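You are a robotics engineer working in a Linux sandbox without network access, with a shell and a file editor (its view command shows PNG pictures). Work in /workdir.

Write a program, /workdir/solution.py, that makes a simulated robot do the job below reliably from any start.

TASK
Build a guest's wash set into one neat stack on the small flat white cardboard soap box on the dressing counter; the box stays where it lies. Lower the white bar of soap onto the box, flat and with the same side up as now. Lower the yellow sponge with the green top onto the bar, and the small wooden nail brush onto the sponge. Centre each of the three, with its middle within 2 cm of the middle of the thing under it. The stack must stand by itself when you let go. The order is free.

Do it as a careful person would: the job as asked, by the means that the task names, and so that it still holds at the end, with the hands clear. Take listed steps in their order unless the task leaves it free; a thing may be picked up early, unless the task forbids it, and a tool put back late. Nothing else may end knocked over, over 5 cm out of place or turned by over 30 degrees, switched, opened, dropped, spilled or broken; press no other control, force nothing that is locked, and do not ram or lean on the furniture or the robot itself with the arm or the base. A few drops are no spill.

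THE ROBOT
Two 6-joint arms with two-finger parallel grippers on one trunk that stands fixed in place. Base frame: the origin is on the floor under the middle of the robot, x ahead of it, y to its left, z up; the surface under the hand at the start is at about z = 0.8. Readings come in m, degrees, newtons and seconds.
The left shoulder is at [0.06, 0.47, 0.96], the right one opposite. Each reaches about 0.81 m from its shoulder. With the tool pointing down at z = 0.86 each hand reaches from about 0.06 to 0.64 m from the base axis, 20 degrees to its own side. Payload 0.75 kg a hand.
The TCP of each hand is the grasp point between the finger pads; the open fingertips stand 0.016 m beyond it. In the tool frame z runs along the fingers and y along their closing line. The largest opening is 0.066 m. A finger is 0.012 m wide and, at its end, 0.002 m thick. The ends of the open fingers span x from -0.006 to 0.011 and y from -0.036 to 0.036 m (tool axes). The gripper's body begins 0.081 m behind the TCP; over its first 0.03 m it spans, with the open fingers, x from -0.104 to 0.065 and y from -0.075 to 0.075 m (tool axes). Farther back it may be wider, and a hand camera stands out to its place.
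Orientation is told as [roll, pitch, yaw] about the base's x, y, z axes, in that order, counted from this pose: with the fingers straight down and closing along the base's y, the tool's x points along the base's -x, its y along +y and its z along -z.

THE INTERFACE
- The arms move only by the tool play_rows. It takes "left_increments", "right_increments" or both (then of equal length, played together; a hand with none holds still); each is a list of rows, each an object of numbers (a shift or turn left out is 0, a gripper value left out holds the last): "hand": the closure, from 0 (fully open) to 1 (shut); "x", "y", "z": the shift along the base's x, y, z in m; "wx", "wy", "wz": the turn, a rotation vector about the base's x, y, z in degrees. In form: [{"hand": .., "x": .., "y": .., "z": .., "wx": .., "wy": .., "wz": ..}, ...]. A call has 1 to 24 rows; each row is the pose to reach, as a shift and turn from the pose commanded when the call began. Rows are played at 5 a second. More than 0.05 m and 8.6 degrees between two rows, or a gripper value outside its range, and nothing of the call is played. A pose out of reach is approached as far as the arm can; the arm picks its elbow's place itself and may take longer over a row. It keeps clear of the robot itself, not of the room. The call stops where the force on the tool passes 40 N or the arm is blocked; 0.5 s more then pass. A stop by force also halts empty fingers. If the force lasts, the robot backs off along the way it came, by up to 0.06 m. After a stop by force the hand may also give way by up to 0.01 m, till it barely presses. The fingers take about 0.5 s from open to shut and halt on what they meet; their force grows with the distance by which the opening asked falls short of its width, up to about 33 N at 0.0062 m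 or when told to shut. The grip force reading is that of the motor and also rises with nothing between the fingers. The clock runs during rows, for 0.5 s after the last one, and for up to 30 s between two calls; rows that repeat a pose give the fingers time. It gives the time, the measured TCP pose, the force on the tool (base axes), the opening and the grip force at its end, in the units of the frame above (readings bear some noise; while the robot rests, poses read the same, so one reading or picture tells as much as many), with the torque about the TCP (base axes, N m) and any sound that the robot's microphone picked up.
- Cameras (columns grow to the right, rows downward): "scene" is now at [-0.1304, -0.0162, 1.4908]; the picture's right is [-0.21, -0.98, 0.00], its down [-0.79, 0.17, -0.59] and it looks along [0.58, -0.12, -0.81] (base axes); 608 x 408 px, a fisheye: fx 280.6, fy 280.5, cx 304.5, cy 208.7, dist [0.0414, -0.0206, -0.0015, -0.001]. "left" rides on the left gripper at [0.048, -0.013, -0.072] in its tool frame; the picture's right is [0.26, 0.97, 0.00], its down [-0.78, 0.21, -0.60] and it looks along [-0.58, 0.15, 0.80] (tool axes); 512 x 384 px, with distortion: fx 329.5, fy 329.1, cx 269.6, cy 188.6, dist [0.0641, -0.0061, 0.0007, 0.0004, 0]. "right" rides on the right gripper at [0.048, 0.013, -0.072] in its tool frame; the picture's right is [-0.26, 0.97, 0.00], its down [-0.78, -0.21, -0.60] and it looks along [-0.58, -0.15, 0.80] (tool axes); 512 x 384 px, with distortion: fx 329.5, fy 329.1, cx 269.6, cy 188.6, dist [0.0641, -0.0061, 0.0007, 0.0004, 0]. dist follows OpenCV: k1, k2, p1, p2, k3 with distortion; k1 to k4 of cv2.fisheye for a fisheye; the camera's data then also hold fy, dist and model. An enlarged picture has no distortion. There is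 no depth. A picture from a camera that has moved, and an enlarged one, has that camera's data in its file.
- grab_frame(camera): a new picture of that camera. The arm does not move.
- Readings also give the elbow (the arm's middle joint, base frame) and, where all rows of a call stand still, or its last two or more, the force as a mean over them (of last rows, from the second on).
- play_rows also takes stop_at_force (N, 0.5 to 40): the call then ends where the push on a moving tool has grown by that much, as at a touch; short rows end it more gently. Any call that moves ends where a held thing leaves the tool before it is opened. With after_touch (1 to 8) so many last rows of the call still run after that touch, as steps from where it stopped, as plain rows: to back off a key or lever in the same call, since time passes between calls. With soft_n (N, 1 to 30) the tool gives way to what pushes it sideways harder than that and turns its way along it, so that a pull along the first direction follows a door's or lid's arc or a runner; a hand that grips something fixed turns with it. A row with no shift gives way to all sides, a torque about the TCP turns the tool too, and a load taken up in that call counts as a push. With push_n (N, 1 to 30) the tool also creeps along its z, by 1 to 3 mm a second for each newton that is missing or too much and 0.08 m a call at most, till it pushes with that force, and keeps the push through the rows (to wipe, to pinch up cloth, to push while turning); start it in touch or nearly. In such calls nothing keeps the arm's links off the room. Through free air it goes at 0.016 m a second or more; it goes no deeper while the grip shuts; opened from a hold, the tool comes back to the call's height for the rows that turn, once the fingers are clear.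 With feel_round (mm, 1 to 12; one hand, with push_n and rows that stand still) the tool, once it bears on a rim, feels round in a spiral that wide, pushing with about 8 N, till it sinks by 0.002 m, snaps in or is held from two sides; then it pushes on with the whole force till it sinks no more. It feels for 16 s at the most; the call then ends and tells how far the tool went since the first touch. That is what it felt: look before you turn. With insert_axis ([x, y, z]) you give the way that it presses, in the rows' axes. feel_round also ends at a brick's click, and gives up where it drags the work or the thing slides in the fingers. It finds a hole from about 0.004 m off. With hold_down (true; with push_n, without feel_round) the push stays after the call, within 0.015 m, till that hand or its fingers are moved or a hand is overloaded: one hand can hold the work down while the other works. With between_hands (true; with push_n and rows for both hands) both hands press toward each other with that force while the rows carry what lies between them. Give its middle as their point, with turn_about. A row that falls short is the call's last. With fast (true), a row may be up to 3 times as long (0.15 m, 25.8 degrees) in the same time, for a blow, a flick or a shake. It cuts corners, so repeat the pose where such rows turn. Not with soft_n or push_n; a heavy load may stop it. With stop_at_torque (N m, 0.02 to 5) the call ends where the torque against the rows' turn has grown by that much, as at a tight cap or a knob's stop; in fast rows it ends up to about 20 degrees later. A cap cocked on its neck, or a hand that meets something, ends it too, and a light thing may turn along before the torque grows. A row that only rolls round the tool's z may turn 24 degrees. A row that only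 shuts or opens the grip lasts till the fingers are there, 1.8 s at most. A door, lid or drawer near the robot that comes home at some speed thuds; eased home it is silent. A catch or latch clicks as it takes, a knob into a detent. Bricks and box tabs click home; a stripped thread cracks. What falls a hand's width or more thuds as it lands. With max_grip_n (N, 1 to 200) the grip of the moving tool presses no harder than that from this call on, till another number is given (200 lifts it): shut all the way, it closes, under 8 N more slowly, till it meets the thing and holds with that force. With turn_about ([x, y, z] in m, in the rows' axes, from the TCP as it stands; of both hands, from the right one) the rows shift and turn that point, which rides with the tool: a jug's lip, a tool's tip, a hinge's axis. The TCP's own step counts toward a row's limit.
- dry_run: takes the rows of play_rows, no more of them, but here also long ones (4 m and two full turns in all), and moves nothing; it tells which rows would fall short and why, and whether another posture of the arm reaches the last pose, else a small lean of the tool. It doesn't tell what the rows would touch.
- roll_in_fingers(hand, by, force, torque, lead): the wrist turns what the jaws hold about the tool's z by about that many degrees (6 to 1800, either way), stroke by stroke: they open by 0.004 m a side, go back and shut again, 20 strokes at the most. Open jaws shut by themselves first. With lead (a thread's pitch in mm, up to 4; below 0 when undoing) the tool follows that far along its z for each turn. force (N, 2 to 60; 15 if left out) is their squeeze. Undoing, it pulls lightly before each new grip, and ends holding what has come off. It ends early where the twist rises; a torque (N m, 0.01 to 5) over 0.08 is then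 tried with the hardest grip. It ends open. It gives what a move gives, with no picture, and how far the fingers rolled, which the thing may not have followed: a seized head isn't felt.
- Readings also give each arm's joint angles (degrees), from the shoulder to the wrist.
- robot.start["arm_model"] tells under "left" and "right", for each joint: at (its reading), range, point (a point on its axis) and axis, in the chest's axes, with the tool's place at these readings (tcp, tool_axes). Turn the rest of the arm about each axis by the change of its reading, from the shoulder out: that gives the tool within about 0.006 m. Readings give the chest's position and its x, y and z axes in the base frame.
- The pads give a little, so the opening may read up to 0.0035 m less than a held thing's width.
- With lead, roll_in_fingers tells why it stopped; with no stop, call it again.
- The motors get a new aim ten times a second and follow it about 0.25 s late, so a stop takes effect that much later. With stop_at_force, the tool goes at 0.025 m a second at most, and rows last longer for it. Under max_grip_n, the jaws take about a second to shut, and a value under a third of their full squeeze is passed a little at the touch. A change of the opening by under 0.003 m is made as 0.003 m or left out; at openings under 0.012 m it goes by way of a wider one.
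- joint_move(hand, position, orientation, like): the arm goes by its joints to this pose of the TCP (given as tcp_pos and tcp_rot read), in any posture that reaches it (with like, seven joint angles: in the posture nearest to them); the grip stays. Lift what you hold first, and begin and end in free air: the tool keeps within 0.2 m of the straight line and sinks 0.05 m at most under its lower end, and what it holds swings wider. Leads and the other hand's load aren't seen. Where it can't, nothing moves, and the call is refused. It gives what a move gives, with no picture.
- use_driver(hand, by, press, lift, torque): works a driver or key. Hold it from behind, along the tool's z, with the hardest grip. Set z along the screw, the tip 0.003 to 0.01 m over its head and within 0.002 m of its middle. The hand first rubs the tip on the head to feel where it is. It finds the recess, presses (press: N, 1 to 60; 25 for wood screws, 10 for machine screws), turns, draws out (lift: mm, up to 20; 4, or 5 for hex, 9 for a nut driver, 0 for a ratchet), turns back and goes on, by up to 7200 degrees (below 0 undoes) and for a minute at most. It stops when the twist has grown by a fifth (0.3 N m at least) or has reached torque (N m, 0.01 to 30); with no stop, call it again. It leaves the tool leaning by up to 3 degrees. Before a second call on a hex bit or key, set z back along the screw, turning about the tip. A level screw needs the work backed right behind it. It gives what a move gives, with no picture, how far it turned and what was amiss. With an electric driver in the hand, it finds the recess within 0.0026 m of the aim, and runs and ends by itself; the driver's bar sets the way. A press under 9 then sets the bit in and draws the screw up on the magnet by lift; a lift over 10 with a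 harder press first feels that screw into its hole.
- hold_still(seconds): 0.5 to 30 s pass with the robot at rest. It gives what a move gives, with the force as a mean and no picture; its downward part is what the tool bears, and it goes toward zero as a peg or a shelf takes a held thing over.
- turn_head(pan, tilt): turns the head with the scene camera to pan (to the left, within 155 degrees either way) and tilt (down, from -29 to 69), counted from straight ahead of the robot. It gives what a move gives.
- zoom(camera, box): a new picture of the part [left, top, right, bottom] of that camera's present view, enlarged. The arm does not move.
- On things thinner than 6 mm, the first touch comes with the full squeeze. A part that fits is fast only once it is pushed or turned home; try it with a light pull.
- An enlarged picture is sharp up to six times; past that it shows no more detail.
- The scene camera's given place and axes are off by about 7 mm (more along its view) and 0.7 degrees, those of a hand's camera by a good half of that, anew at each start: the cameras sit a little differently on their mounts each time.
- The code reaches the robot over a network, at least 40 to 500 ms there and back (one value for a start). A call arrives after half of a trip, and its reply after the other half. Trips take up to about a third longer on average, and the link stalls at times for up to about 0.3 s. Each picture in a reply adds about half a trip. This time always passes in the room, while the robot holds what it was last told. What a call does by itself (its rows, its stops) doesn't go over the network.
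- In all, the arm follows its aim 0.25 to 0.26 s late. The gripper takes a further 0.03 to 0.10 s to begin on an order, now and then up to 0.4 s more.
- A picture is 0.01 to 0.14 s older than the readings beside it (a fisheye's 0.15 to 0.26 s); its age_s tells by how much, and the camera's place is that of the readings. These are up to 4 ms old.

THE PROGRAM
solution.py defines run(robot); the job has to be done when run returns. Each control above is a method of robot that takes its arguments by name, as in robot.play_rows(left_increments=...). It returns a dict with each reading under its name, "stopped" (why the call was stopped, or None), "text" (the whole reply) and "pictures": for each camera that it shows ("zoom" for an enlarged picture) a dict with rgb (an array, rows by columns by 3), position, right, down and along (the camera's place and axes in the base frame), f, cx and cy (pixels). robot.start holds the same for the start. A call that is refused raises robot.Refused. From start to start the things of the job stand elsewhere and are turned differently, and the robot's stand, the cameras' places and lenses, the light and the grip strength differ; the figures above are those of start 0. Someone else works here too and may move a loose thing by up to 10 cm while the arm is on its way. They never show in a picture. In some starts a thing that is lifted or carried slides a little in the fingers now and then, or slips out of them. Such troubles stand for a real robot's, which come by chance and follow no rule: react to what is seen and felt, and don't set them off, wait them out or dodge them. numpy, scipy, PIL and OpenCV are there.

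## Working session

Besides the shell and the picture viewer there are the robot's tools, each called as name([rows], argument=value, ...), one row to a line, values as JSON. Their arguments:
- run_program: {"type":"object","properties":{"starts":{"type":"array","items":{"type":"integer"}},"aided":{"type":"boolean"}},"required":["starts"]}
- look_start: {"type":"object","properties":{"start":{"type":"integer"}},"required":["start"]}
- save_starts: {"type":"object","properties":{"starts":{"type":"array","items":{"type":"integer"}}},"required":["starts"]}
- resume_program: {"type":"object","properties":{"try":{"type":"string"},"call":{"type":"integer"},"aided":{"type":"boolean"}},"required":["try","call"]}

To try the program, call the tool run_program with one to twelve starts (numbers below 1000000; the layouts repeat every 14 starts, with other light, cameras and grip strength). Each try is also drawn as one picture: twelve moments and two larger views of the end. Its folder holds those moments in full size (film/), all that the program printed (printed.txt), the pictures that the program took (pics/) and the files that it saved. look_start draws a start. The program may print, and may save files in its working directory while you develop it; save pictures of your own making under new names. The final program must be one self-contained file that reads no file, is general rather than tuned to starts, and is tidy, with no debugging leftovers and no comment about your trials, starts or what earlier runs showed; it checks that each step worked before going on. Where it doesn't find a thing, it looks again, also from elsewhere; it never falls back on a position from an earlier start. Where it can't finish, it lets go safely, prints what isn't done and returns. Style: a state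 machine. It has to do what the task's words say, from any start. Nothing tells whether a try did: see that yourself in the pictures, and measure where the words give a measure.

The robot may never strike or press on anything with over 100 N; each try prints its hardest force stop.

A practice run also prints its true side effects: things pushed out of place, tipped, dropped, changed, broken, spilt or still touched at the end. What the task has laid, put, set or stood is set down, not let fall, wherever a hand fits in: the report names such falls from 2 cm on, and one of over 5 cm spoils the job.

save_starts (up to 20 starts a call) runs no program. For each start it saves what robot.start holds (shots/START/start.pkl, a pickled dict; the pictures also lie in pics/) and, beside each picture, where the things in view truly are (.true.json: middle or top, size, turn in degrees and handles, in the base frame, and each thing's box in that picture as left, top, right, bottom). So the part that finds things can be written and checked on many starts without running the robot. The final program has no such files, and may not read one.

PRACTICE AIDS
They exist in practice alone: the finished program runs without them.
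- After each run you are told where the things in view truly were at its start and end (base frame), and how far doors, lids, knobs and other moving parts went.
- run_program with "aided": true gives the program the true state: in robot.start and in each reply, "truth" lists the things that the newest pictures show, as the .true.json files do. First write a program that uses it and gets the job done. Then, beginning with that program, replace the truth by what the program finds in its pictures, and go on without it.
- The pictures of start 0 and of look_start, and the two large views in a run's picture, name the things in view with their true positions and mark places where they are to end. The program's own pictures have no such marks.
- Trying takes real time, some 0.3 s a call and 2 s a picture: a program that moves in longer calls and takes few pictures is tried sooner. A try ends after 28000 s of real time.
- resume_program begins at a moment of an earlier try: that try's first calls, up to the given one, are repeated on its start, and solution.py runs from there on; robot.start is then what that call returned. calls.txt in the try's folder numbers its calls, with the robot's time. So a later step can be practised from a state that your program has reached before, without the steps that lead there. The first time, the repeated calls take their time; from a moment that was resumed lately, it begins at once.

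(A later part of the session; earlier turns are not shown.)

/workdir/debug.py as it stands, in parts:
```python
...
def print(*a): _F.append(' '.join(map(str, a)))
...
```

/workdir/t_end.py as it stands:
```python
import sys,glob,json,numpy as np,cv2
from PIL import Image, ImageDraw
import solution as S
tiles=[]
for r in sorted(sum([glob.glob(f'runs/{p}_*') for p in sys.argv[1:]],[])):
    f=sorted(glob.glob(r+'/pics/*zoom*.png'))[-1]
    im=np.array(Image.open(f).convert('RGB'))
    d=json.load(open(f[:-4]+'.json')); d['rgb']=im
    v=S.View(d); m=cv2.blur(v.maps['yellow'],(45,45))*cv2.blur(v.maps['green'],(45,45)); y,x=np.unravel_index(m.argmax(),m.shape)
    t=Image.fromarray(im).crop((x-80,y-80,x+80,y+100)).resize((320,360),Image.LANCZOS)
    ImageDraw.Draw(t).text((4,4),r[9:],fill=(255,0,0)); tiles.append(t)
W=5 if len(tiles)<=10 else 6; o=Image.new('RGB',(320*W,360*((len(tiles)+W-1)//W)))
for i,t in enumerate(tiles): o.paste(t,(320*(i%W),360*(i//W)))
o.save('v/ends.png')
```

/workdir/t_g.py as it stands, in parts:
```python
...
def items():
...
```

run_program(starts=[98,99,100,101,102,103,104,105,106,107,108,110], aided=false)

```text
start 98: the program ran to its end; ended at 285 s after 228 calls; force stops 0; side effects: none; picture: runs/041_start98/film.png
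truly, at the start (base frame, m): bar of soap middle [0.478, 0.004, 0.815], turned 0.0 degrees; soap box middle [0.483, 0.173, 0.817], turned -104.0 degrees; sponge middle [0.364, 0.212, 0.816]; nail brush middle [0.344, 0.008, 0.817], turned 0.0 degrees; silver bangle middle [0.585, -0.135, 0.806], turned -90.0 degrees; gold ring middle [0.62, -0.02, 0.807], turned -90.0 degrees; trinket dish middle [0.62, -0.02, 0.809], turned -90.0 degrees; wide counter drawer middle [0.491, -0.19, 0.685], slid to 0.0 (shut 0.0, open 0.41); dryer switch middle [0.652, 0.171, 0.847], slid to -0.0 (shut 0.0, open 0.014); powder brush middle [0.65, 0.39, 0.873], turned -90.0 degrees; comb middle [0.64, -0.265, 0.802], turned -52.0 degrees
truly, at the end (base frame, m): bar of soap middle [0.481, 0.17, 0.849], turned -104.0 degrees; soap box middle [0.483, 0.173, 0.817], turned -104.0 degrees; sponge middle [0.475, 0.172, 0.88]; nail brush middle [0.48, 0.172, 0.913], turned -104.0 degrees; lid middle [0.625, -0.425, 0.848], turned -80.0 degrees; powder brush middle [0.65, 0.39, 0.873], turned -90.0 degrees; body butter jar middle [0.625, -0.425, 0.825], turned -80.0 degrees; pink hair roller middle [0.62, -0.55, 0.834], turned -90.0 degrees; pink hair roller middle [0.605, -0.615, 0.834], turned -90.0 degrees; toothbrush head middle [0.714, -0.395, 0.992], turned -90.0 degrees; top middle drawer middle [0.492, 0.28, 0.667], slid to 0.0 (shut 0.0, open 0.41); comb middle [0.64, -0.265, 0.802], turned -52.0 degrees; electric toothbrush middle [0.715, -0.395, 0.884], turned -90.0 degrees
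truly, parts that move: wide counter drawer slides from 0 (shut) to 410 (open) mm: 0 at the start, 0 to 0 on the way, 0 at the end; dryer switch slides from 0 (shut) to 14 (open) mm: -0 at the start, -0 to -0 on the way, -0 at the end; top middle drawer slides from 0 (shut) to 410 (open) mm: 0 at the start, 0 to 0 on the way, 0 at the end; cleaner start key slides from 0 (shut) to 2 (open) mm: -0 at the start, -0 to -0 on the way, -0 at the end; jewelry cleaner lid turns from 0 (shut) to 104 (open) degrees: -0 at the start, -0 to -0 on the way, -0 at the end; second middle drawer slides from 0 (shut) to 410 (open) mm: 0 at the start, 0 to 0 on the way, 0 at the end
The stack stands.

start 99: the program ran to its end; ended at 530 s after 317 calls; force stops 0; side effects: none; picture: runs/041_start99/film.png
truly, at the start (base frame, m): bar of soap middle [0.402, -0.04, 0.815], turned 0.0 degrees; soap box middle [0.489, 0.145, 0.817], turned 80.0 degrees; sponge middle [0.32, 0.25, 0.816]; nail brush middle [0.435, -0.107, 0.817], turned 0.0 degrees; silver bangle middle [0.585, -0.135, 0.806], turned -90.0 degrees; dryer switch middle [0.652, 0.171, 0.847], slid to -0.0 (shut 0.0, open 0.014); gold ring middle [0.62, -0.02, 0.807], turned -90.0 degrees; trinket dish middle [0.62, -0.02, 0.809], turned -90.0 degrees; powder brush middle [0.65, 0.39, 0.873], turned -90.0 degrees; wide counter drawer middle [0.491, -0.19, 0.685], slid to 0.0 (shut 0.0, open 0.41); top middle drawer middle [0.492, 0.28, 0.667], slid to 0.0 (shut 0.0, open 0.41); comb middle [0.64, -0.265, 0.802], turned -52.0 degrees; plum hair dryer middle [0.687, 0.227, 0.833], turned -90.0 degrees
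truly, at the end (base frame, m): bar of soap middle [0.491, 0.144, 0.849], turned -99.0 degrees; soap box middle [0.489, 0.145, 0.817], turned 80.0 degrees; sponge middle [0.487, 0.142, 0.88]; nail brush middle [0.488, 0.144, 0.913], turned 81.0 degrees; lid middle [0.625, -0.425, 0.848], turned -80.0 degrees; powder brush middle [0.65, 0.39, 0.873], turned -90.0 degrees; body butter jar middle [0.625, -0.425, 0.825], turned -80.0 degrees; pink hair roller middle [0.62, -0.55, 0.834], turned -90.0 degrees; pink hair roller middle [0.605, -0.615, 0.834], turned -90.0 degrees; toothbrush head middle [0.714, -0.395, 0.992], turned -90.0 degrees; top middle drawer middle [0.492, 0.28, 0.667], slid to 0.0 (shut 0.0, open 0.41); comb middle [0.64, -0.265, 0.802], turned -52.0 degrees
truly, parts that move: dryer switch slides from 0 (shut) to 14 (open) mm: -0 at the start, -0 to -0 on the way, -0 at the end; wide counter drawer slides from 0 (shut) to 410 (open) mm: 0 at the start, 0 to 0 on the way, 0 at the end; top middle drawer slides from 0 (shut) to 410 (open) mm: 0 at the start, 0 to 0 on the way, 0 at the end; cleaner start key slides from 0 (shut) to 2 (open) mm: -0 at the start, -0 to -0 on the way, -0 at the end; jewelry cleaner lid turns from 0 (shut) to 104 (open) degrees: -0 at the start, -0 to -0 on the way, -0 at the end; second middle drawer slides from 0 (shut) to 410 (open) mm: 0 at the start, 0 to 0 on the way, 0 at the end
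SHOVE: the soap has moved
The stack stands.

start 100: the program ran to its end; ended at 478 s after 352 calls; force stops 0; side effects: none; picture: runs/041_start100/film.png
truly, at the start (base frame, m): bar of soap middle [0.404, -0.082, 0.815], turned 0.0 degrees; soap box middle [0.486, 0.136, 0.817], turned 104.0 degrees; sponge middle [0.326, 0.235, 0.816]; nail brush middle [0.416, -0.015, 0.817], turned 0.0 degrees; silver bangle middle [0.585, -0.135, 0.806], turned -90.0 degrees; gold ring middle [0.62, -0.02, 0.807], turned -90.0 degrees; trinket dish middle [0.62, -0.02, 0.809], turned -90.0 degrees; wide counter drawer middle [0.491, -0.19, 0.685], slid to 0.0 (shut 0.0, open 0.41); dryer switch middle [0.652, 0.171, 0.847], slid to -0.0 (shut 0.0, open 0.014); powder brush middle [0.65, 0.39, 0.873], turned -90.0 degrees; comb middle [0.64, -0.265, 0.802], turned -52.0 degrees; top middle drawer middle [0.492, 0.28, 0.667], slid to 0.0 (shut 0.0, open 0.41); plum hair dryer middle [0.687, 0.227, 0.833], turned -90.0 degrees
truly, at the end (base frame, m): bar of soap middle [0.486, 0.136, 0.849], turned 104.0 degrees; soap box middle [0.486, 0.136, 0.817], turned 104.0 degrees; sponge middle [0.486, 0.137, 0.879]; nail brush middle [0.482, 0.139, 0.912], turned 107.0 degrees; lid middle [0.625, -0.425, 0.848], turned -80.0 degrees; powder brush middle [0.65, 0.39, 0.873], turned -90.0 degrees; body butter jar middle [0.625, -0.425, 0.825], turned -80.0 degrees; pink hair roller middle [0.62, -0.55, 0.834], turned -90.0 degrees; pink hair roller middle [0.605, -0.615, 0.834], turned -90.0 degrees; toothbrush head middle [0.714, -0.395, 0.992], turned -90.0 degrees; top middle drawer middle [0.492, 0.28, 0.667], slid to 0.0 (shut 0.0, open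 0.41); comb middle [0.64, -0.265, 0.802], turned -52.0 degrees; electric toothbrush middle [0.715, -0.395, 0.884], turned -90.0 degrees
truly, parts that move: wide counter drawer slides from 0 (shut) to 410 (open) mm: 0 at the start, 0 to 0 on the way, 0 at the end; dryer switch slides from 0 (shut) to 14 (open) mm: -0 at the start, -0 to -0 on the way, -0 at the end; top middle drawer slides from 0 (shut) to 410 (open) mm: 0 at the start, 0 to 0 on the way, 0 at the end; cleaner start key slides from 0 (shut) to 2 (open) mm: -0 at the start, -0 to -0 on the way, -0 at the end; jewelry cleaner lid turns from 0 (shut) to 104 (open) degrees: -0 at the start, -0 to -0 on the way, -0 at the end; second middle drawer slides from 0 (shut) to 410 (open) mm: 0 at the start, 0 to 0 on the way, 0 at the end
The stack stands.

start 101: the program ran to its end; ended at 604 s after 438 calls; force stops 0; side effects: none; picture: runs/041_start101/film.png
truly, at the start (base frame, m): bar of soap middle [0.497, -0.085, 0.815], turned 0.0 degrees; soap box middle [0.433, 0.138, 0.817], turned -76.0 degrees; sponge middle [0.404, 0.03, 0.816]; nail brush middle [0.363, -0.12, 0.817], turned 0.0 degrees; silver bangle middle [0.585, -0.185, 0.806], turned -90.0 degrees; dryer switch middle [0.652, 0.121, 0.847], slid to -0.0 (shut 0.0, open 0.014); wide counter drawer middle [0.491, -0.24, 0.685], slid to 0.0 (shut 0.0, open 0.41); gold ring middle [0.62, -0.07, 0.807], turned -90.0 degrees; trinket dish middle [0.62, -0.07, 0.809], turned -90.0 degrees; powder brush middle [0.65, 0.34, 0.873], turned -90.0 degrees; top middle drawer middle [0.492, 0.23, 0.667], slid to 0.0 (shut 0.0, open 0.41); comb middle [0.64, -0.315, 0.802], turned -52.0 degrees; plum hair dryer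 middle [0.687, 0.177, 0.833], turned -90.0 degrees; lid middle [0.625, -0.475, 0.848], turned -80.0 degrees; body butter jar middle [0.625, -0.475, 0.825], turned -80.0 degrees; electric toothbrush middle [0.715, -0.445, 0.884], turned -90.0 degrees
truly, at the end (base frame, m): bar of soap middle [0.432, 0.136, 0.849], turned 106.0 degrees; soap box middle [0.433, 0.138, 0.817], turned -76.0 degrees; sponge middle [0.429, 0.138, 0.88]; nail brush middle [0.421, 0.14, 0.912], turned 100.0 degrees; lid middle [0.625, -0.475, 0.848], turned -80.0 degrees; powder brush middle [0.65, 0.34, 0.873], turned -90.0 degrees; body butter jar middle [0.625, -0.475, 0.825], turned -80.0 degrees; toothbrush head middle [0.714, -0.445, 0.992], turned -90.0 degrees; pink hair roller middle [0.62, -0.6, 0.834], turned -90.0 degrees; comb middle [0.64, -0.315, 0.802], turned -52.0 degrees; silver bangle middle [0.585, -0.185, 0.806], turned -90.0 degrees; wide counter drawer middle [0.491, -0.24, 0.685], slid to 0.0 (shut 0.0, open 0.41); electric toothbrush middle [0.715, -0.445, 0.884], turned -90.0 degrees
truly, parts that move: dryer switch slides from 0 (shut) to 14 (open) mm: -0 at the start, -0 to -0 on the way, -0 at the end; wide counter drawer slides from 0 (shut) to 410 (open) mm: 0 at the start, 0 to 0 on the way, 0 at the end; top middle drawer slides from 0 (shut) to 410 (open) mm: 0 at the start, 0 to 0 on the way, 0 at the end; toothbrush button slides from 0 (shut) to 2 (open) mm: -0 at the start, -0 to -0 on the way, -0 at the end; cleaner start key slides from 0 (shut) to 2 (open) mm: -0 at the start, -0 to -0 on the way, -0 at the end; jewelry cleaner lid turns from 0 (shut) to 104 (open) degrees: -0 at the start, -0 to -0 on the way, -0 at the end; second middle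 drawer slides from 0 (shut) to 410 (open) mm: 0 at the start, 0 to 0 on the way, 0 at the end
APPROACH: the soap has moved
The stack stands.

start 102: the program ran to its end; ended at 404 s after 301 calls; force stops 0; side effects: none; picture: runs/041_start102/film.png
truly, at the start (base frame, m): bar of soap middle [0.518, 0.018, 0.815], turned 0.0 degrees; soap box middle [0.507, 0.116, 0.817], turned 149.0 degrees; sponge middle [0.467, 0.239, 0.816]; nail brush middle [0.416, -0.106, 0.817], turned 0.0 degrees; silver bangle middle [0.635, -0.135, 0.806], turned -90.0 degrees; gold ring middle [0.67, -0.02, 0.807], turned -90.0 degrees; trinket dish middle [0.67, -0.02, 0.809], turned -90.0 degrees; wide counter drawer middle [0.541, -0.19, 0.685], slid to 0.0 (shut 0.0, open 0.41); dryer switch middle [0.702, 0.171, 0.847], slid to -0.0 (shut 0.0, open 0.014); powder brush middle [0.7, 0.39, 0.873], turned -90.0 degrees; comb middle [0.69, -0.265, 0.802], turned -52.0 degrees
truly, at the end (base frame, m): bar of soap middle [0.508, 0.119, 0.849], turned -20.0 degrees; soap box middle [0.507, 0.116, 0.817], turned 149.0 degrees; sponge middle [0.506, 0.12, 0.88]; nail brush middle [0.508, 0.125, 0.912], turned 159.0 degrees; lid middle [0.675, -0.425, 0.848], turned -80.0 degrees; powder brush middle [0.7, 0.39, 0.873], turned -90.0 degrees; body butter jar middle [0.675, -0.425, 0.825], turned -80.0 degrees; pink hair roller middle [0.67, -0.55, 0.834], turned -90.0 degrees; pink hair roller middle [0.655, -0.615, 0.834], turned -90.0 degrees
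truly, parts that move: wide counter drawer slides from 0 (shut) to 410 (open) mm: 0 at the start, 0 to 0 on the way, 0 at the end; dryer switch slides from 0 (shut) to 14 (open) mm: -0 at the start, -0 to -0 on the way, -0 at the end; top middle drawer slides from 0 (shut) to 410 (open) mm: 0 at the start, 0 to 0 on the way, 0 at the end; cleaner start key slides from 0 (shut) to 2 (open) mm: -0 at the start, -0 to -0 on the way, -0 at the end; jewelry cleaner lid turns from 0 (shut) to 104 (open) degrees: -0 at the start, -0 to -0 on the way, -0 at the end; second middle drawer slides from 0 (shut) to 410 (open) mm: 0 at the start, 0 to 0 on the way, 0 at the end; toothbrush button slides from 0 (shut) to 2 (open) mm: -0 at the start, -0 to -0 on the way, -0 at the end
The stack stands.

start 103: the program ran to its end; ended at 430 s after 303 calls; force stops 0; side effects: none; picture: runs/041_start103/film.png
truly, at the start (base frame, m): bar of soap middle [0.437, -0.055, 0.815], turned 0.0 degrees; soap box middle [0.497, 0.147, 0.817], turned 102.0 degrees; sponge middle [0.361, 0.099, 0.816]; nail brush middle [0.368, 0.029, 0.817], turned 0.0 degrees; dryer switch middle [0.652, 0.171, 0.847], slid to -0.0 (shut 0.0, open 0.014); powder brush middle [0.65, 0.39, 0.873], turned -90.0 degrees; silver bangle middle [0.585, -0.135, 0.806], turned -90.0 degrees; top middle drawer middle [0.492, 0.28, 0.667], slid to 0.0 (shut 0.0, open 0.41); gold ring middle [0.62, -0.02, 0.807], turned -90.0 degrees; trinket dish middle [0.62, -0.02, 0.809], turned -90.0 degrees; wide counter drawer middle [0.491, -0.19, 0.685], slid to 0.0 (shut 0.0, open 0.41); plum hair dryer middle [0.687, 0.227, 0.833], turned -90.0 degrees; comb middle [0.64, -0.265, 0.802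], turned -52.0 degrees
truly, at the end (base frame, m): bar of soap middle [0.498, 0.148, 0.849], turned -77.0 degrees; soap box middle [0.497, 0.147, 0.817], turned 103.0 degrees; sponge middle [0.495, 0.145, 0.88]; nail brush middle [0.499, 0.148, 0.912], turned -75.0 degrees; lid middle [0.625, -0.425, 0.848], turned -80.0 degrees; powder brush middle [0.65, 0.39, 0.873], turned -90.0 degrees; body butter jar middle [0.625, -0.425, 0.825], turned -80.0 degrees; pink hair roller middle [0.62, -0.55, 0.834], turned -90.0 degrees; toothbrush head middle [0.714, -0.395, 0.992], turned -90.0 degrees; toothbrush button middle [0.7, -0.395, 0.904], slid to -0.0 (shut 0.0, open 0.002); top middle drawer middle [0.492, 0.28, 0.667], slid to 0.0 (shut 0.0, open 0.41); comb middle [0.64, -0.265, 0.802], turned -52.0 degrees
truly, parts that move: dryer switch slides from 0 (shut) to 14 (open) mm: -0 at the start, -0 to -0 on the way, -0 at the end; top middle drawer slides from 0 (shut) to 410 (open) mm: 0 at the start, 0 to 0 on the way, 0 at the end; wide counter drawer slides from 0 (shut) to 410 (open) mm: 0 at the start, 0 to 0 on the way, 0 at the end; toothbrush button slides from 0 (shut) to 2 (open) mm: -0 at the start, -0 to -0 on the way, -0 at the end; cleaner start key slides from 0 (shut) to 2 (open) mm: -0 at the start, -0 to -0 on the way, -0 at the end; jewelry cleaner lid turns from 0 (shut) to 104 (open) degrees: -0 at the start, -0 to -0 on the way, -0 at the end; second middle drawer slides from 0 (shut) to 410 (open) mm: 0 at the start, 0 to 0 on the way, 0 at the end
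APPROACH: the soap has moved
The stack stands.

start 104: the program ran to its end; ended at 482 s after 324 calls; force stops 0; side effects: none; picture: runs/041_start104/film.png
truly, at the start (base frame, m): bar of soap middle [0.448, -0.116, 0.815], turned 0.0 degrees; soap box middle [0.478, 0.097, 0.817], turned 5.0 degrees; sponge middle [0.358, 0.15, 0.816]; nail brush middle [0.34, -0.056, 0.817], turned 0.0 degrees; silver bangle middle [0.585, -0.135, 0.806], turned -90.0 degrees; gold ring middle [0.62, -0.02, 0.807], turned -90.0 degrees; trinket dish middle [0.62, -0.02, 0.809], turned -90.0 degrees; wide counter drawer middle [0.491, -0.19, 0.685], slid to 0.0 (shut 0.0, open 0.41); dryer switch middle [0.652, 0.171, 0.847], slid to -0.0 (shut 0.0, open 0.014); powder brush middle [0.65, 0.39, 0.873], turned -90.0 degrees; comb middle [0.64, -0.265, 0.802], turned -52.0 degrees; top middle drawer middle [0.492, 0.28, 0.667], slid to 0.0 (shut 0.0, open 0.41); plum hair dryer middle [0.687, 0.227, 0.833], turned -90.0 degrees
truly, at the end (base frame, m): bar of soap middle [0.479, 0.095, 0.849], turned -174.0 degrees; soap box middle [0.478, 0.097, 0.817], turned 5.0 degrees; sponge middle [0.476, 0.096, 0.88]; nail brush middle [0.477, 0.095, 0.912], turned -7.0 degrees; lid middle [0.625, -0.425, 0.848], turned -80.0 degrees; powder brush middle [0.65, 0.39, 0.873], turned -90.0 degrees; body butter jar middle [0.625, -0.425, 0.825], turned -80.0 degrees; pink hair roller middle [0.62, -0.55, 0.834], turned -90.0 degrees; pink hair roller middle [0.605, -0.615, 0.834], turned -90.0 degrees; toothbrush head middle [0.714, -0.395, 0.992], turned -90.0 degrees; toothbrush button middle [0.7, -0.395, 0.904], slid to -0.0 (shut 0.0, open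 0.002); top middle drawer middle [0.492, 0.28, 0.667], slid to 0.0 (shut 0.0, open 0.41); comb middle [0.64, -0.265, 0.802], turned -52.0 degrees; electric toothbrush middle [0.715, -0.395, 0.884], turned -90.0 degrees
truly, parts that move: wide counter drawer slides from 0 (shut) to 410 (open) mm: 0 at the start, 0 to 0 on the way, 0 at the end; dryer switch slides from 0 (shut) to 14 (open) mm: -0 at the start, -0 to -0 on the way, -0 at the end; top middle drawer slides from 0 (shut) to 410 (open) mm: 0 at the start, 0 to 0 on the way, 0 at the end; toothbrush button slides from 0 (shut) to 2 (open) mm: -0 at the start, -0 to -0 on the way, -0 at the end; cleaner start key slides from 0 (shut) to 2 (open) mm: -0 at the start, -0 to -0 on the way, -0 at the end; jewelry cleaner lid turns from 0 (shut) to 104 (open) degrees: -0 at the start, -0 to -0 on the way, -0 at the end
APPROACH: the soap has moved
The stack stands.

start 105: the program ran to its end; ended at 298 s after 228 calls; force stops 0; side effects: none; picture: runs/041_start105/film.png
truly, at the start (base frame, m): bar of soap middle [0.498, 0.005, 0.815], turned 0.0 degrees; soap box middle [0.416, 0.115, 0.817], turned 166.0 degrees; sponge middle [0.429, 0.208, 0.816]; nail brush middle [0.321, 0.028, 0.817], turned 0.0 degrees; pink hair roller middle [0.605, -0.615, 0.834], turned -90.0 degrees; pink hair roller middle [0.62, -0.55, 0.834], turned -90.0 degrees; dryer switch middle [0.652, 0.171, 0.847], slid to -0.0 (shut 0.0, open 0.014); powder brush middle [0.65, 0.39, 0.873], turned -90.0 degrees; lid middle [0.625, -0.425, 0.848], turned -80.0 degrees; top right drawer middle [0.492, -0.65, 0.668], slid to 0.0 (shut 0.0, open 0.41); hand mirror middle [0.642, -0.75, 0.806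], turned -48.0 degrees; roller heater switch middle [0.735, -0.674, 0.862], slid to 0.0 (shut 0.0, open 0.018); body butter jar middle [0.625, -0.425, 0.825], turned -80.0 degrees; top middle drawer middle [0.492, 0.28, 0.667], slid to 0.0 (shut 0.0, open 0.41); toothbrush head middle [0.714, -0.395, 0.992], turned -90.0 degrees; trinket dish middle [0.62, -0.02, 0.809], turned -90.0 degrees
truly, at the end (base frame, m): bar of soap middle [0.415, 0.116, 0.849], turned -15.0 degrees; soap box middle [0.416, 0.115, 0.817], turned 166.0 degrees; sponge middle [0.413, 0.123, 0.879]; nail brush middle [0.411, 0.124, 0.912], turned -7.0 degrees; lid middle [0.625, -0.425, 0.848], turned -80.0 degrees; powder brush middle [0.65, 0.39, 0.873], turned -90.0 degrees; body butter jar middle [0.625, -0.425, 0.825], turned -80.0 degrees; pink hair roller middle [0.62, -0.55, 0.834], turned -90.0 degrees; pink hair roller middle [0.605, -0.615, 0.834], turned -90.0 degrees; toothbrush head middle [0.714, -0.395, 0.992], turned -90.0 degrees; toothbrush button middle [0.7, -0.395, 0.904], slid to -0.0 (shut 0.0, open 0.002); top middle drawer middle [0.492, 0.28, 0.667], slid to 0.0 (shut 0.0, open 0.41); comb middle [0.64, -0.265, 0.802], turned -52.0 degrees; electric toothbrush middle [0.715, -0.395, 0.884], turned -90.0 degrees
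truly, parts that move: dryer switch slides from 0 (shut) to 14 (open) mm: -0 at the start, -0 to -0 on the way, -0 at the end; top right drawer slides from 0 (shut) to 410 (open) mm: 0 at the start, 0 to 0 on the way, 0 at the end; roller heater switch slides from 0 (shut) to 18 (open) mm: 0 at the start, 0 to 0 on the way, 0 at the end; top middle drawer slides from 0 (shut) to 410 (open) mm: 0 at the start, 0 to 0 on the way, 0 at the end; toothbrush button slides from 0 (shut) to 2 (open) mm: -0 at the start, -0 to -0 on the way, -0 at the end; wide counter drawer slides from 0 (shut) to 410 (open) mm: 0 at the start, 0 to 0 on the way, 0 at the end; cleaner start key slides from 0 (shut) to 2 (open) mm: -0 at the start, -0 to -0 on the way, -0 at the end; jewelry cleaner lid turns from 0 (shut) to 104 (open) degrees: -0 at the start, -0 to -0 on the way, -0 at the end
The stack stands.

start 106: the program ran to its end; ended at 389 s after 302 calls; force stops 0; side effects: none; picture: runs/041_start106/film.png
truly, at the start (base frame, m): bar of soap middle [0.493, -0.02, 0.815], turned 0.0 degrees; soap box middle [0.5, 0.11, 0.817], turned -90.0 degrees; sponge middle [0.409, 0.195, 0.816]; nail brush middle [0.331, -0.007, 0.817], turned 0.0 degrees; powder brush middle [0.65, 0.39, 0.873], turned -90.0 degrees; dryer switch middle [0.652, 0.171, 0.847], slid to -0.0 (shut 0.0, open 0.014); silver bangle middle [0.585, -0.135, 0.806], turned -90.0 degrees; gold ring middle [0.62, -0.02, 0.807], turned -90.0 degrees; trinket dish middle [0.62, -0.02, 0.809], turned -90.0 degrees; top middle drawer middle [0.492, 0.28, 0.667], slid to 0.0 (shut 0.0, open 0.41); wide counter drawer middle [0.491, -0.19, 0.685], slid to 0.0 (shut 0.0, open 0.41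); plum hair dryer middle [0.687, 0.227, 0.833], turned -90.0 degrees; comb middle [0.64, -0.265, 0.802], turned -52.0 degrees
truly, at the end (base frame, m): bar of soap middle [0.498, 0.11, 0.849], turned -90.0 degrees; soap box middle [0.5, 0.11, 0.817], turned -90.0 degrees; sponge middle [0.495, 0.112, 0.88]; nail brush middle [0.495, 0.113, 0.913], turned -118.0 degrees; lid middle [0.625, -0.425, 0.848], turned -80.0 degrees; powder brush middle [0.65, 0.39, 0.873], turned -90.0 degrees; body butter jar middle [0.625, -0.425, 0.825], turned -80.0 degrees; pink hair roller middle [0.62, -0.55, 0.834], turned -90.0 degrees; pink hair roller middle [0.605, -0.615, 0.834], turned -90.0 degrees; toothbrush head middle [0.714, -0.395, 0.992], turned -90.0 degrees; top middle drawer middle [0.492, 0.28, 0.667], slid to 0.0 (shut 0.0, open 0.41); comb middle [0.64, -0.265, 0.802], turned -52.0 degrees; electric toothbrush middle [0.715, -0.395, 0.884], turned -90.0 degrees
truly, parts that move: dryer switch slides from 0 (shut) to 14 (open) mm: -0 at the start, -0 to -0 on the way, -0 at the end; top middle drawer slides from 0 (shut) to 410 (open) mm: 0 at the start, 0 to 0 on the way, 0 at the end; wide counter drawer slides from 0 (shut) to 410 (open) mm: 0 at the start, 0 to 0 on the way, 0 at the end; toothbrush button slides from 0 (shut) to 2 (open) mm: -0 at the start, -0 to -0 on the way, -0 at the end; cleaner start key slides from 0 (shut) to 2 (open) mm: -0 at the start, -0 to -0 on the way, -0 at the end; jewelry cleaner lid turns from 0 (shut) to 104 (open) degrees: -0 at the start, -0 to -0 on the way, -0 at the end; second middle drawer slides from 0 (shut) to 410 (open) mm: 0 at the start, 0 to 0 on the way, 0 at the end
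The stack stands.

start 107: the program ran to its end; ended at 384 s after 296 calls; force stops 0; side effects: none; picture: runs/041_start107/film.png
truly, at the start (base frame, m): bar of soap middle [0.486, -0.106, 0.815], turned 0.0 degrees; soap box middle [0.412, 0.07, 0.817], turned -169.0 degrees; sponge middle [0.39, 0.291, 0.816]; nail brush middle [0.361, 0.175, 0.817], turned 0.0 degrees; pink hair roller middle [0.605, -0.565, 0.834], turned -90.0 degrees; pink hair roller middle [0.62, -0.5, 0.834], turned -90.0 degrees; top right drawer middle [0.492, -0.6, 0.668], slid to 0.0 (shut 0.0, open 0.41); hand mirror middle [0.642, -0.7, 0.806], turned -48.0 degrees; dryer switch middle [0.652, 0.221, 0.847], slid to -0.0 (shut 0.0, open 0.014); roller heater switch middle [0.735, -0.624, 0.862], slid to 0.0 (shut 0.0, open 0.018); lid middle [0.625, -0.375, 0.848], turned -80.0 degrees; powder brush middle [0.65, 0.44, 0.873], turned -90.0 degrees; body butter jar middle [0.625, -0.375, 0.825], turned -80.0 degrees; trinket dish middle [0.62, 0.03, 0.809], turned -90.0 degrees; pink hair roller middle [0.791, -0.632, 0.864], turned -90.0 degrees; top middle drawer middle [0.492, 0.33, 0.667], slid to 0.0 (shut 0.0, open 0.41)
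truly, at the end (base frame, m): bar of soap middle [0.413, 0.07, 0.849], turned -169.0 degrees; soap box middle [0.412, 0.07, 0.817], turned -169.0 degrees; sponge middle [0.412, 0.074, 0.88]; nail brush middle [0.411, 0.074, 0.913], turned 9.0 degrees; lid middle [0.625, -0.375, 0.848], turned -80.0 degrees; powder brush middle [0.65, 0.44, 0.873], turned -90.0 degrees; pink hair roller middle [0.62, -0.5, 0.834], turned -90.0 degrees; pink hair roller middle [0.605, -0.565, 0.834], turned -90.0 degrees; body butter jar middle [0.625, -0.375, 0.825], turned -80.0 degrees; top middle drawer middle [0.492, 0.33, 0.667], slid to 0.0 (shut 0.0, open 0.41); toothbrush head middle [0.714, -0.345, 0.992], turned -90.0 degrees; toothbrush button middle [0.7, -0.345, 0.904], slid to -0.0 (shut 0.0, open 0.002); dryer switch middle [0.652, 0.221, 0.847], slid to -0.0 (shut 0.0, open 0.014)
truly, parts that move: top right drawer slides from 0 (shut) to 410 (open) mm: 0 at the start, 0 to 0 on the way, 0 at the end; dryer switch slides from 0 (shut) to 14 (open) mm: -0 at the start, -0 to -0 on the way, -0 at the end; roller heater switch slides from 0 (shut) to 18 (open) mm: 0 at the start, 0 to 0 on the way, 0 at the end; top middle drawer slides from 0 (shut) to 410 (open) mm: 0 at the start, 0 to 0 on the way, 0 at the end; toothbrush button slides from 0 (shut) to 2 (open) mm: -0 at the start, -0 to -0 on the way, -0 at the end; wide counter drawer slides from 0 (shut) to 410 (open) mm: 0 at the start, 0 to 0 on the way, 0 at the end; cleaner start key slides from 0 (shut) to 2 (open) mm: -0 at the start, -0 to -0 on the way, -0 at the end; jewelry cleaner lid turns from 0 (shut) to 104 (open) degrees: -0 at the start, -0 to -0 on the way, -0 at the end
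The stack stands.

start 108: the program ran to its end; ended at 602 s after 424 calls; force stops 0; side effects: none; picture: runs/041_start108/film.png
truly, at the start (base frame, m): bar of soap middle [0.493, -0.039, 0.815], turned 0.0 degrees; soap box middle [0.359, 0.114, 0.817], turned 176.0 degrees; sponge middle [0.391, 0.261, 0.816]; nail brush middle [0.343, -0.051, 0.817], turned 0.0 degrees; silver bangle middle [0.585, -0.135, 0.806], turned -90.0 degrees; gold ring middle [0.62, -0.02, 0.807], turned -90.0 degrees; trinket dish middle [0.62, -0.02, 0.809], turned -90.0 degrees; wide counter drawer middle [0.491, -0.19, 0.685], slid to 0.0 (shut 0.0, open 0.41); comb middle [0.64, -0.265, 0.802], turned -52.0 degrees; dryer switch middle [0.652, 0.171, 0.847], slid to -0.0 (shut 0.0, open 0.014); lid middle [0.625, -0.425, 0.848], turned -80.0 degrees
truly, at the end (base frame, m): bar of soap middle [0.359, 0.113, 0.849], turned 176.0 degrees; soap box middle [0.359, 0.114, 0.817], turned 176.0 degrees; sponge middle [0.355, 0.114, 0.88]; nail brush middle [0.354, 0.118, 0.913], turned -1.0 degrees; lid middle [0.625, -0.425, 0.848], turned -80.0 degrees; powder brush middle [0.65, 0.39, 0.873], turned -90.0 degrees; body butter jar middle [0.625, -0.425, 0.825], turned -80.0 degrees; pink hair roller middle [0.62, -0.55, 0.834], turned -90.0 degrees; toothbrush head middle [0.714, -0.395, 0.992], turned -90.0 degrees; pink hair roller middle [0.605, -0.615, 0.834], turned -90.0 degrees; toothbrush button middle [0.7, -0.395, 0.904], slid to -0.0 (shut 0.0, open 0.002); top middle drawer middle [0.492, 0.28, 0.667], slid to 0.0 (shut 0.0, open 0.41); comb middle [0.64, -0.265, 0.802], turned -52.0 degrees
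truly, parts that move: wide counter drawer slides from 0 (shut) to 410 (open) mm: 0 at the start, 0 to 0 on the way, 0 at the end; dryer switch slides from 0 (shut) to 14 (open) mm: -0 at the start, -0 to -0 on the way, -0 at the end; top middle drawer slides from 0 (shut) to 410 (open) mm: 0 at the start, 0 to 0 on the way, 0 at the end; toothbrush button slides from 0 (shut) to 2 (open) mm: -0 at the start, -0 to -0 on the way, -0 at the end; cleaner start key slides from 0 (shut) to 2 (open) mm: -0 at the start, -0 to -0 on the way, -0 at the end; jewelry cleaner lid turns from 0 (shut) to 104 (open) degrees: -0 at the start, -0 to -0 on the way, -0 at the end; second middle drawer slides from 0 (shut) to 410 (open) mm: 0 at the start, 0 to 0 on the way, 0 at the end
APPROACH: the soap is not where it was
CARRY: a move was stopped: stopped in row 5 (right hand): the held thing left the tool; the commanded pose is now the measured one
The stack stands.

start 110: the program ran to its end; ended at 852 s after 633 calls; force stops 0; side effects: none; picture: runs/041_start110/film.png
truly, at the start (base frame, m): bar of soap middle [0.415, 0.026, 0.815], turned 0.0 degrees; soap box middle [0.533, 0.174, 0.817], turned -120.0 degrees; sponge middle [0.408, 0.171, 0.816]; nail brush middle [0.429, -0.072, 0.817], turned 0.0 degrees; silver bangle middle [0.635, -0.085, 0.806], turned -90.0 degrees; wide counter drawer middle [0.541, -0.14, 0.685], slid to 0.0 (shut 0.0, open 0.41); gold ring middle [0.67, 0.03, 0.807], turned -90.0 degrees; trinket dish middle [0.67, 0.03, 0.809], turned -90.0 degrees; comb middle [0.69, -0.215, 0.802], turned -52.0 degrees
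truly, at the end (base frame, m): bar of soap middle [0.531, 0.174, 0.849], turned -120.0 degrees; soap box middle [0.533, 0.174, 0.817], turned -120.0 degrees; sponge middle [0.523, 0.175, 0.88]; nail brush middle [0.53, 0.173, 0.913], turned 49.0 degrees; lid middle [0.675, -0.375, 0.848], turned -80.0 degrees; pink hair roller middle [0.67, -0.5, 0.834], turned -90.0 degrees; powder brush middle [0.7, 0.44, 0.873], turned -90.0 degrees; pink hair roller middle [0.655, -0.565, 0.834], turned -90.0 degrees; body butter jar middle [0.675, -0.375, 0.825], turned -80.0 degrees
truly, parts that move: wide counter drawer slides from 0 (shut) to 410 (open) mm: 0 at the start, 0 to 0 on the way, 0 at the end; dryer switch slides from 0 (shut) to 14 (open) mm: -0 at the start, -0 to -0 on the way, -0 at the end; top middle drawer slides from 0 (shut) to 410 (open) mm: 0 at the start, 0 to 0 on the way, 0 at the end; cleaner start key slides from 0 (shut) to 2 (open) mm: -0 at the start, -0 to -0 on the way, -0 at the end; jewelry cleaner lid turns from 0 (shut) to 104 (open) degrees: -0 at the start, -0 to -0 on the way, -0 at the end; toothbrush button slides from 0 (shut) to 2 (open) mm: -0 at the start, -0 to -0 on the way, -0 at the end
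APPROACH: the soap has moved
LOWER: the left hand fell short
CARRY: the left hand fell short
LOWER: the left hand fell short
CARRY: the left hand fell short
CARRY: a move was stopped: stopped in row 6 (left hand): the held thing left the tool; the commanded pose is now the measured one
The brush lies on another face.
The stack stands.
```

```bash
cd /workdir && md5sum solution.py final_v25.py && python3 - <<'EOF'
import numpy as np
R={98:((483,173),(481,170),(475,172),(480,172)),99:((489,145),(491,144),(487,142),(488,144)),100:((486,136),(486,136),(486,137),(482,139)),
101:((433,138),(432,136),(429,138),(421,140)),102:((507,116),(508,119),(506,120),(508,125)),103:((497,147),(498,148),(495,145),(499,148)),
104:((478,97),(479,95),(476,96),(477,95)),105:((416,115),(415,116),(413,123),(411,124)),106:((500,110),(498,110),(495,112),(495,113)),
107:((412,70),(413,70),(412,74),(411,74)),108:((359,114),(359,113),(355,114),(354,118)),110:((533,174),(531,174),(523,175),(530,173))}
for k,v in R.items(): print(k,np.linalg.norm(np.diff(np.array(v),axis=0),axis=1).round(1))
EOF
sed -i 's/^W=5; o=/W=6; o=/' t_face.py; python3 t_face.py 041; python3 t_end.py 041; python3 -c "
from PIL import Image
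a,b=Image.open('v/face.png'),Image.open('v/ends.png'); o=Image.new('RGB',(1920,a.height+b.height)); o.paste(a,(0,0)); o.paste(b,(0,a.height)); o.save('v/both.png')"
```

```text
1a69612ad114cb9d267c452c44291cd8  solution.py
1a69612ad114cb9d267c452c44291cd8  final_v25.py
98 [3.6 6.3 5. ]
99 [2.2 4.5 2.2]
100 [0.  1.  4.5]
101 [2.2 3.6 8.2]
102 [3.2 2.2 5.4]
103 [1.4 4.2 5. ]
104 [2.2 3.2 1.4]
105 [1.4 7.3 2.2]
106 [2.  3.6 1. ]
107 [1.  4.1 1. ]
108 [1.  4.1 4.1]
110 [2.  8.1 7.3]
```

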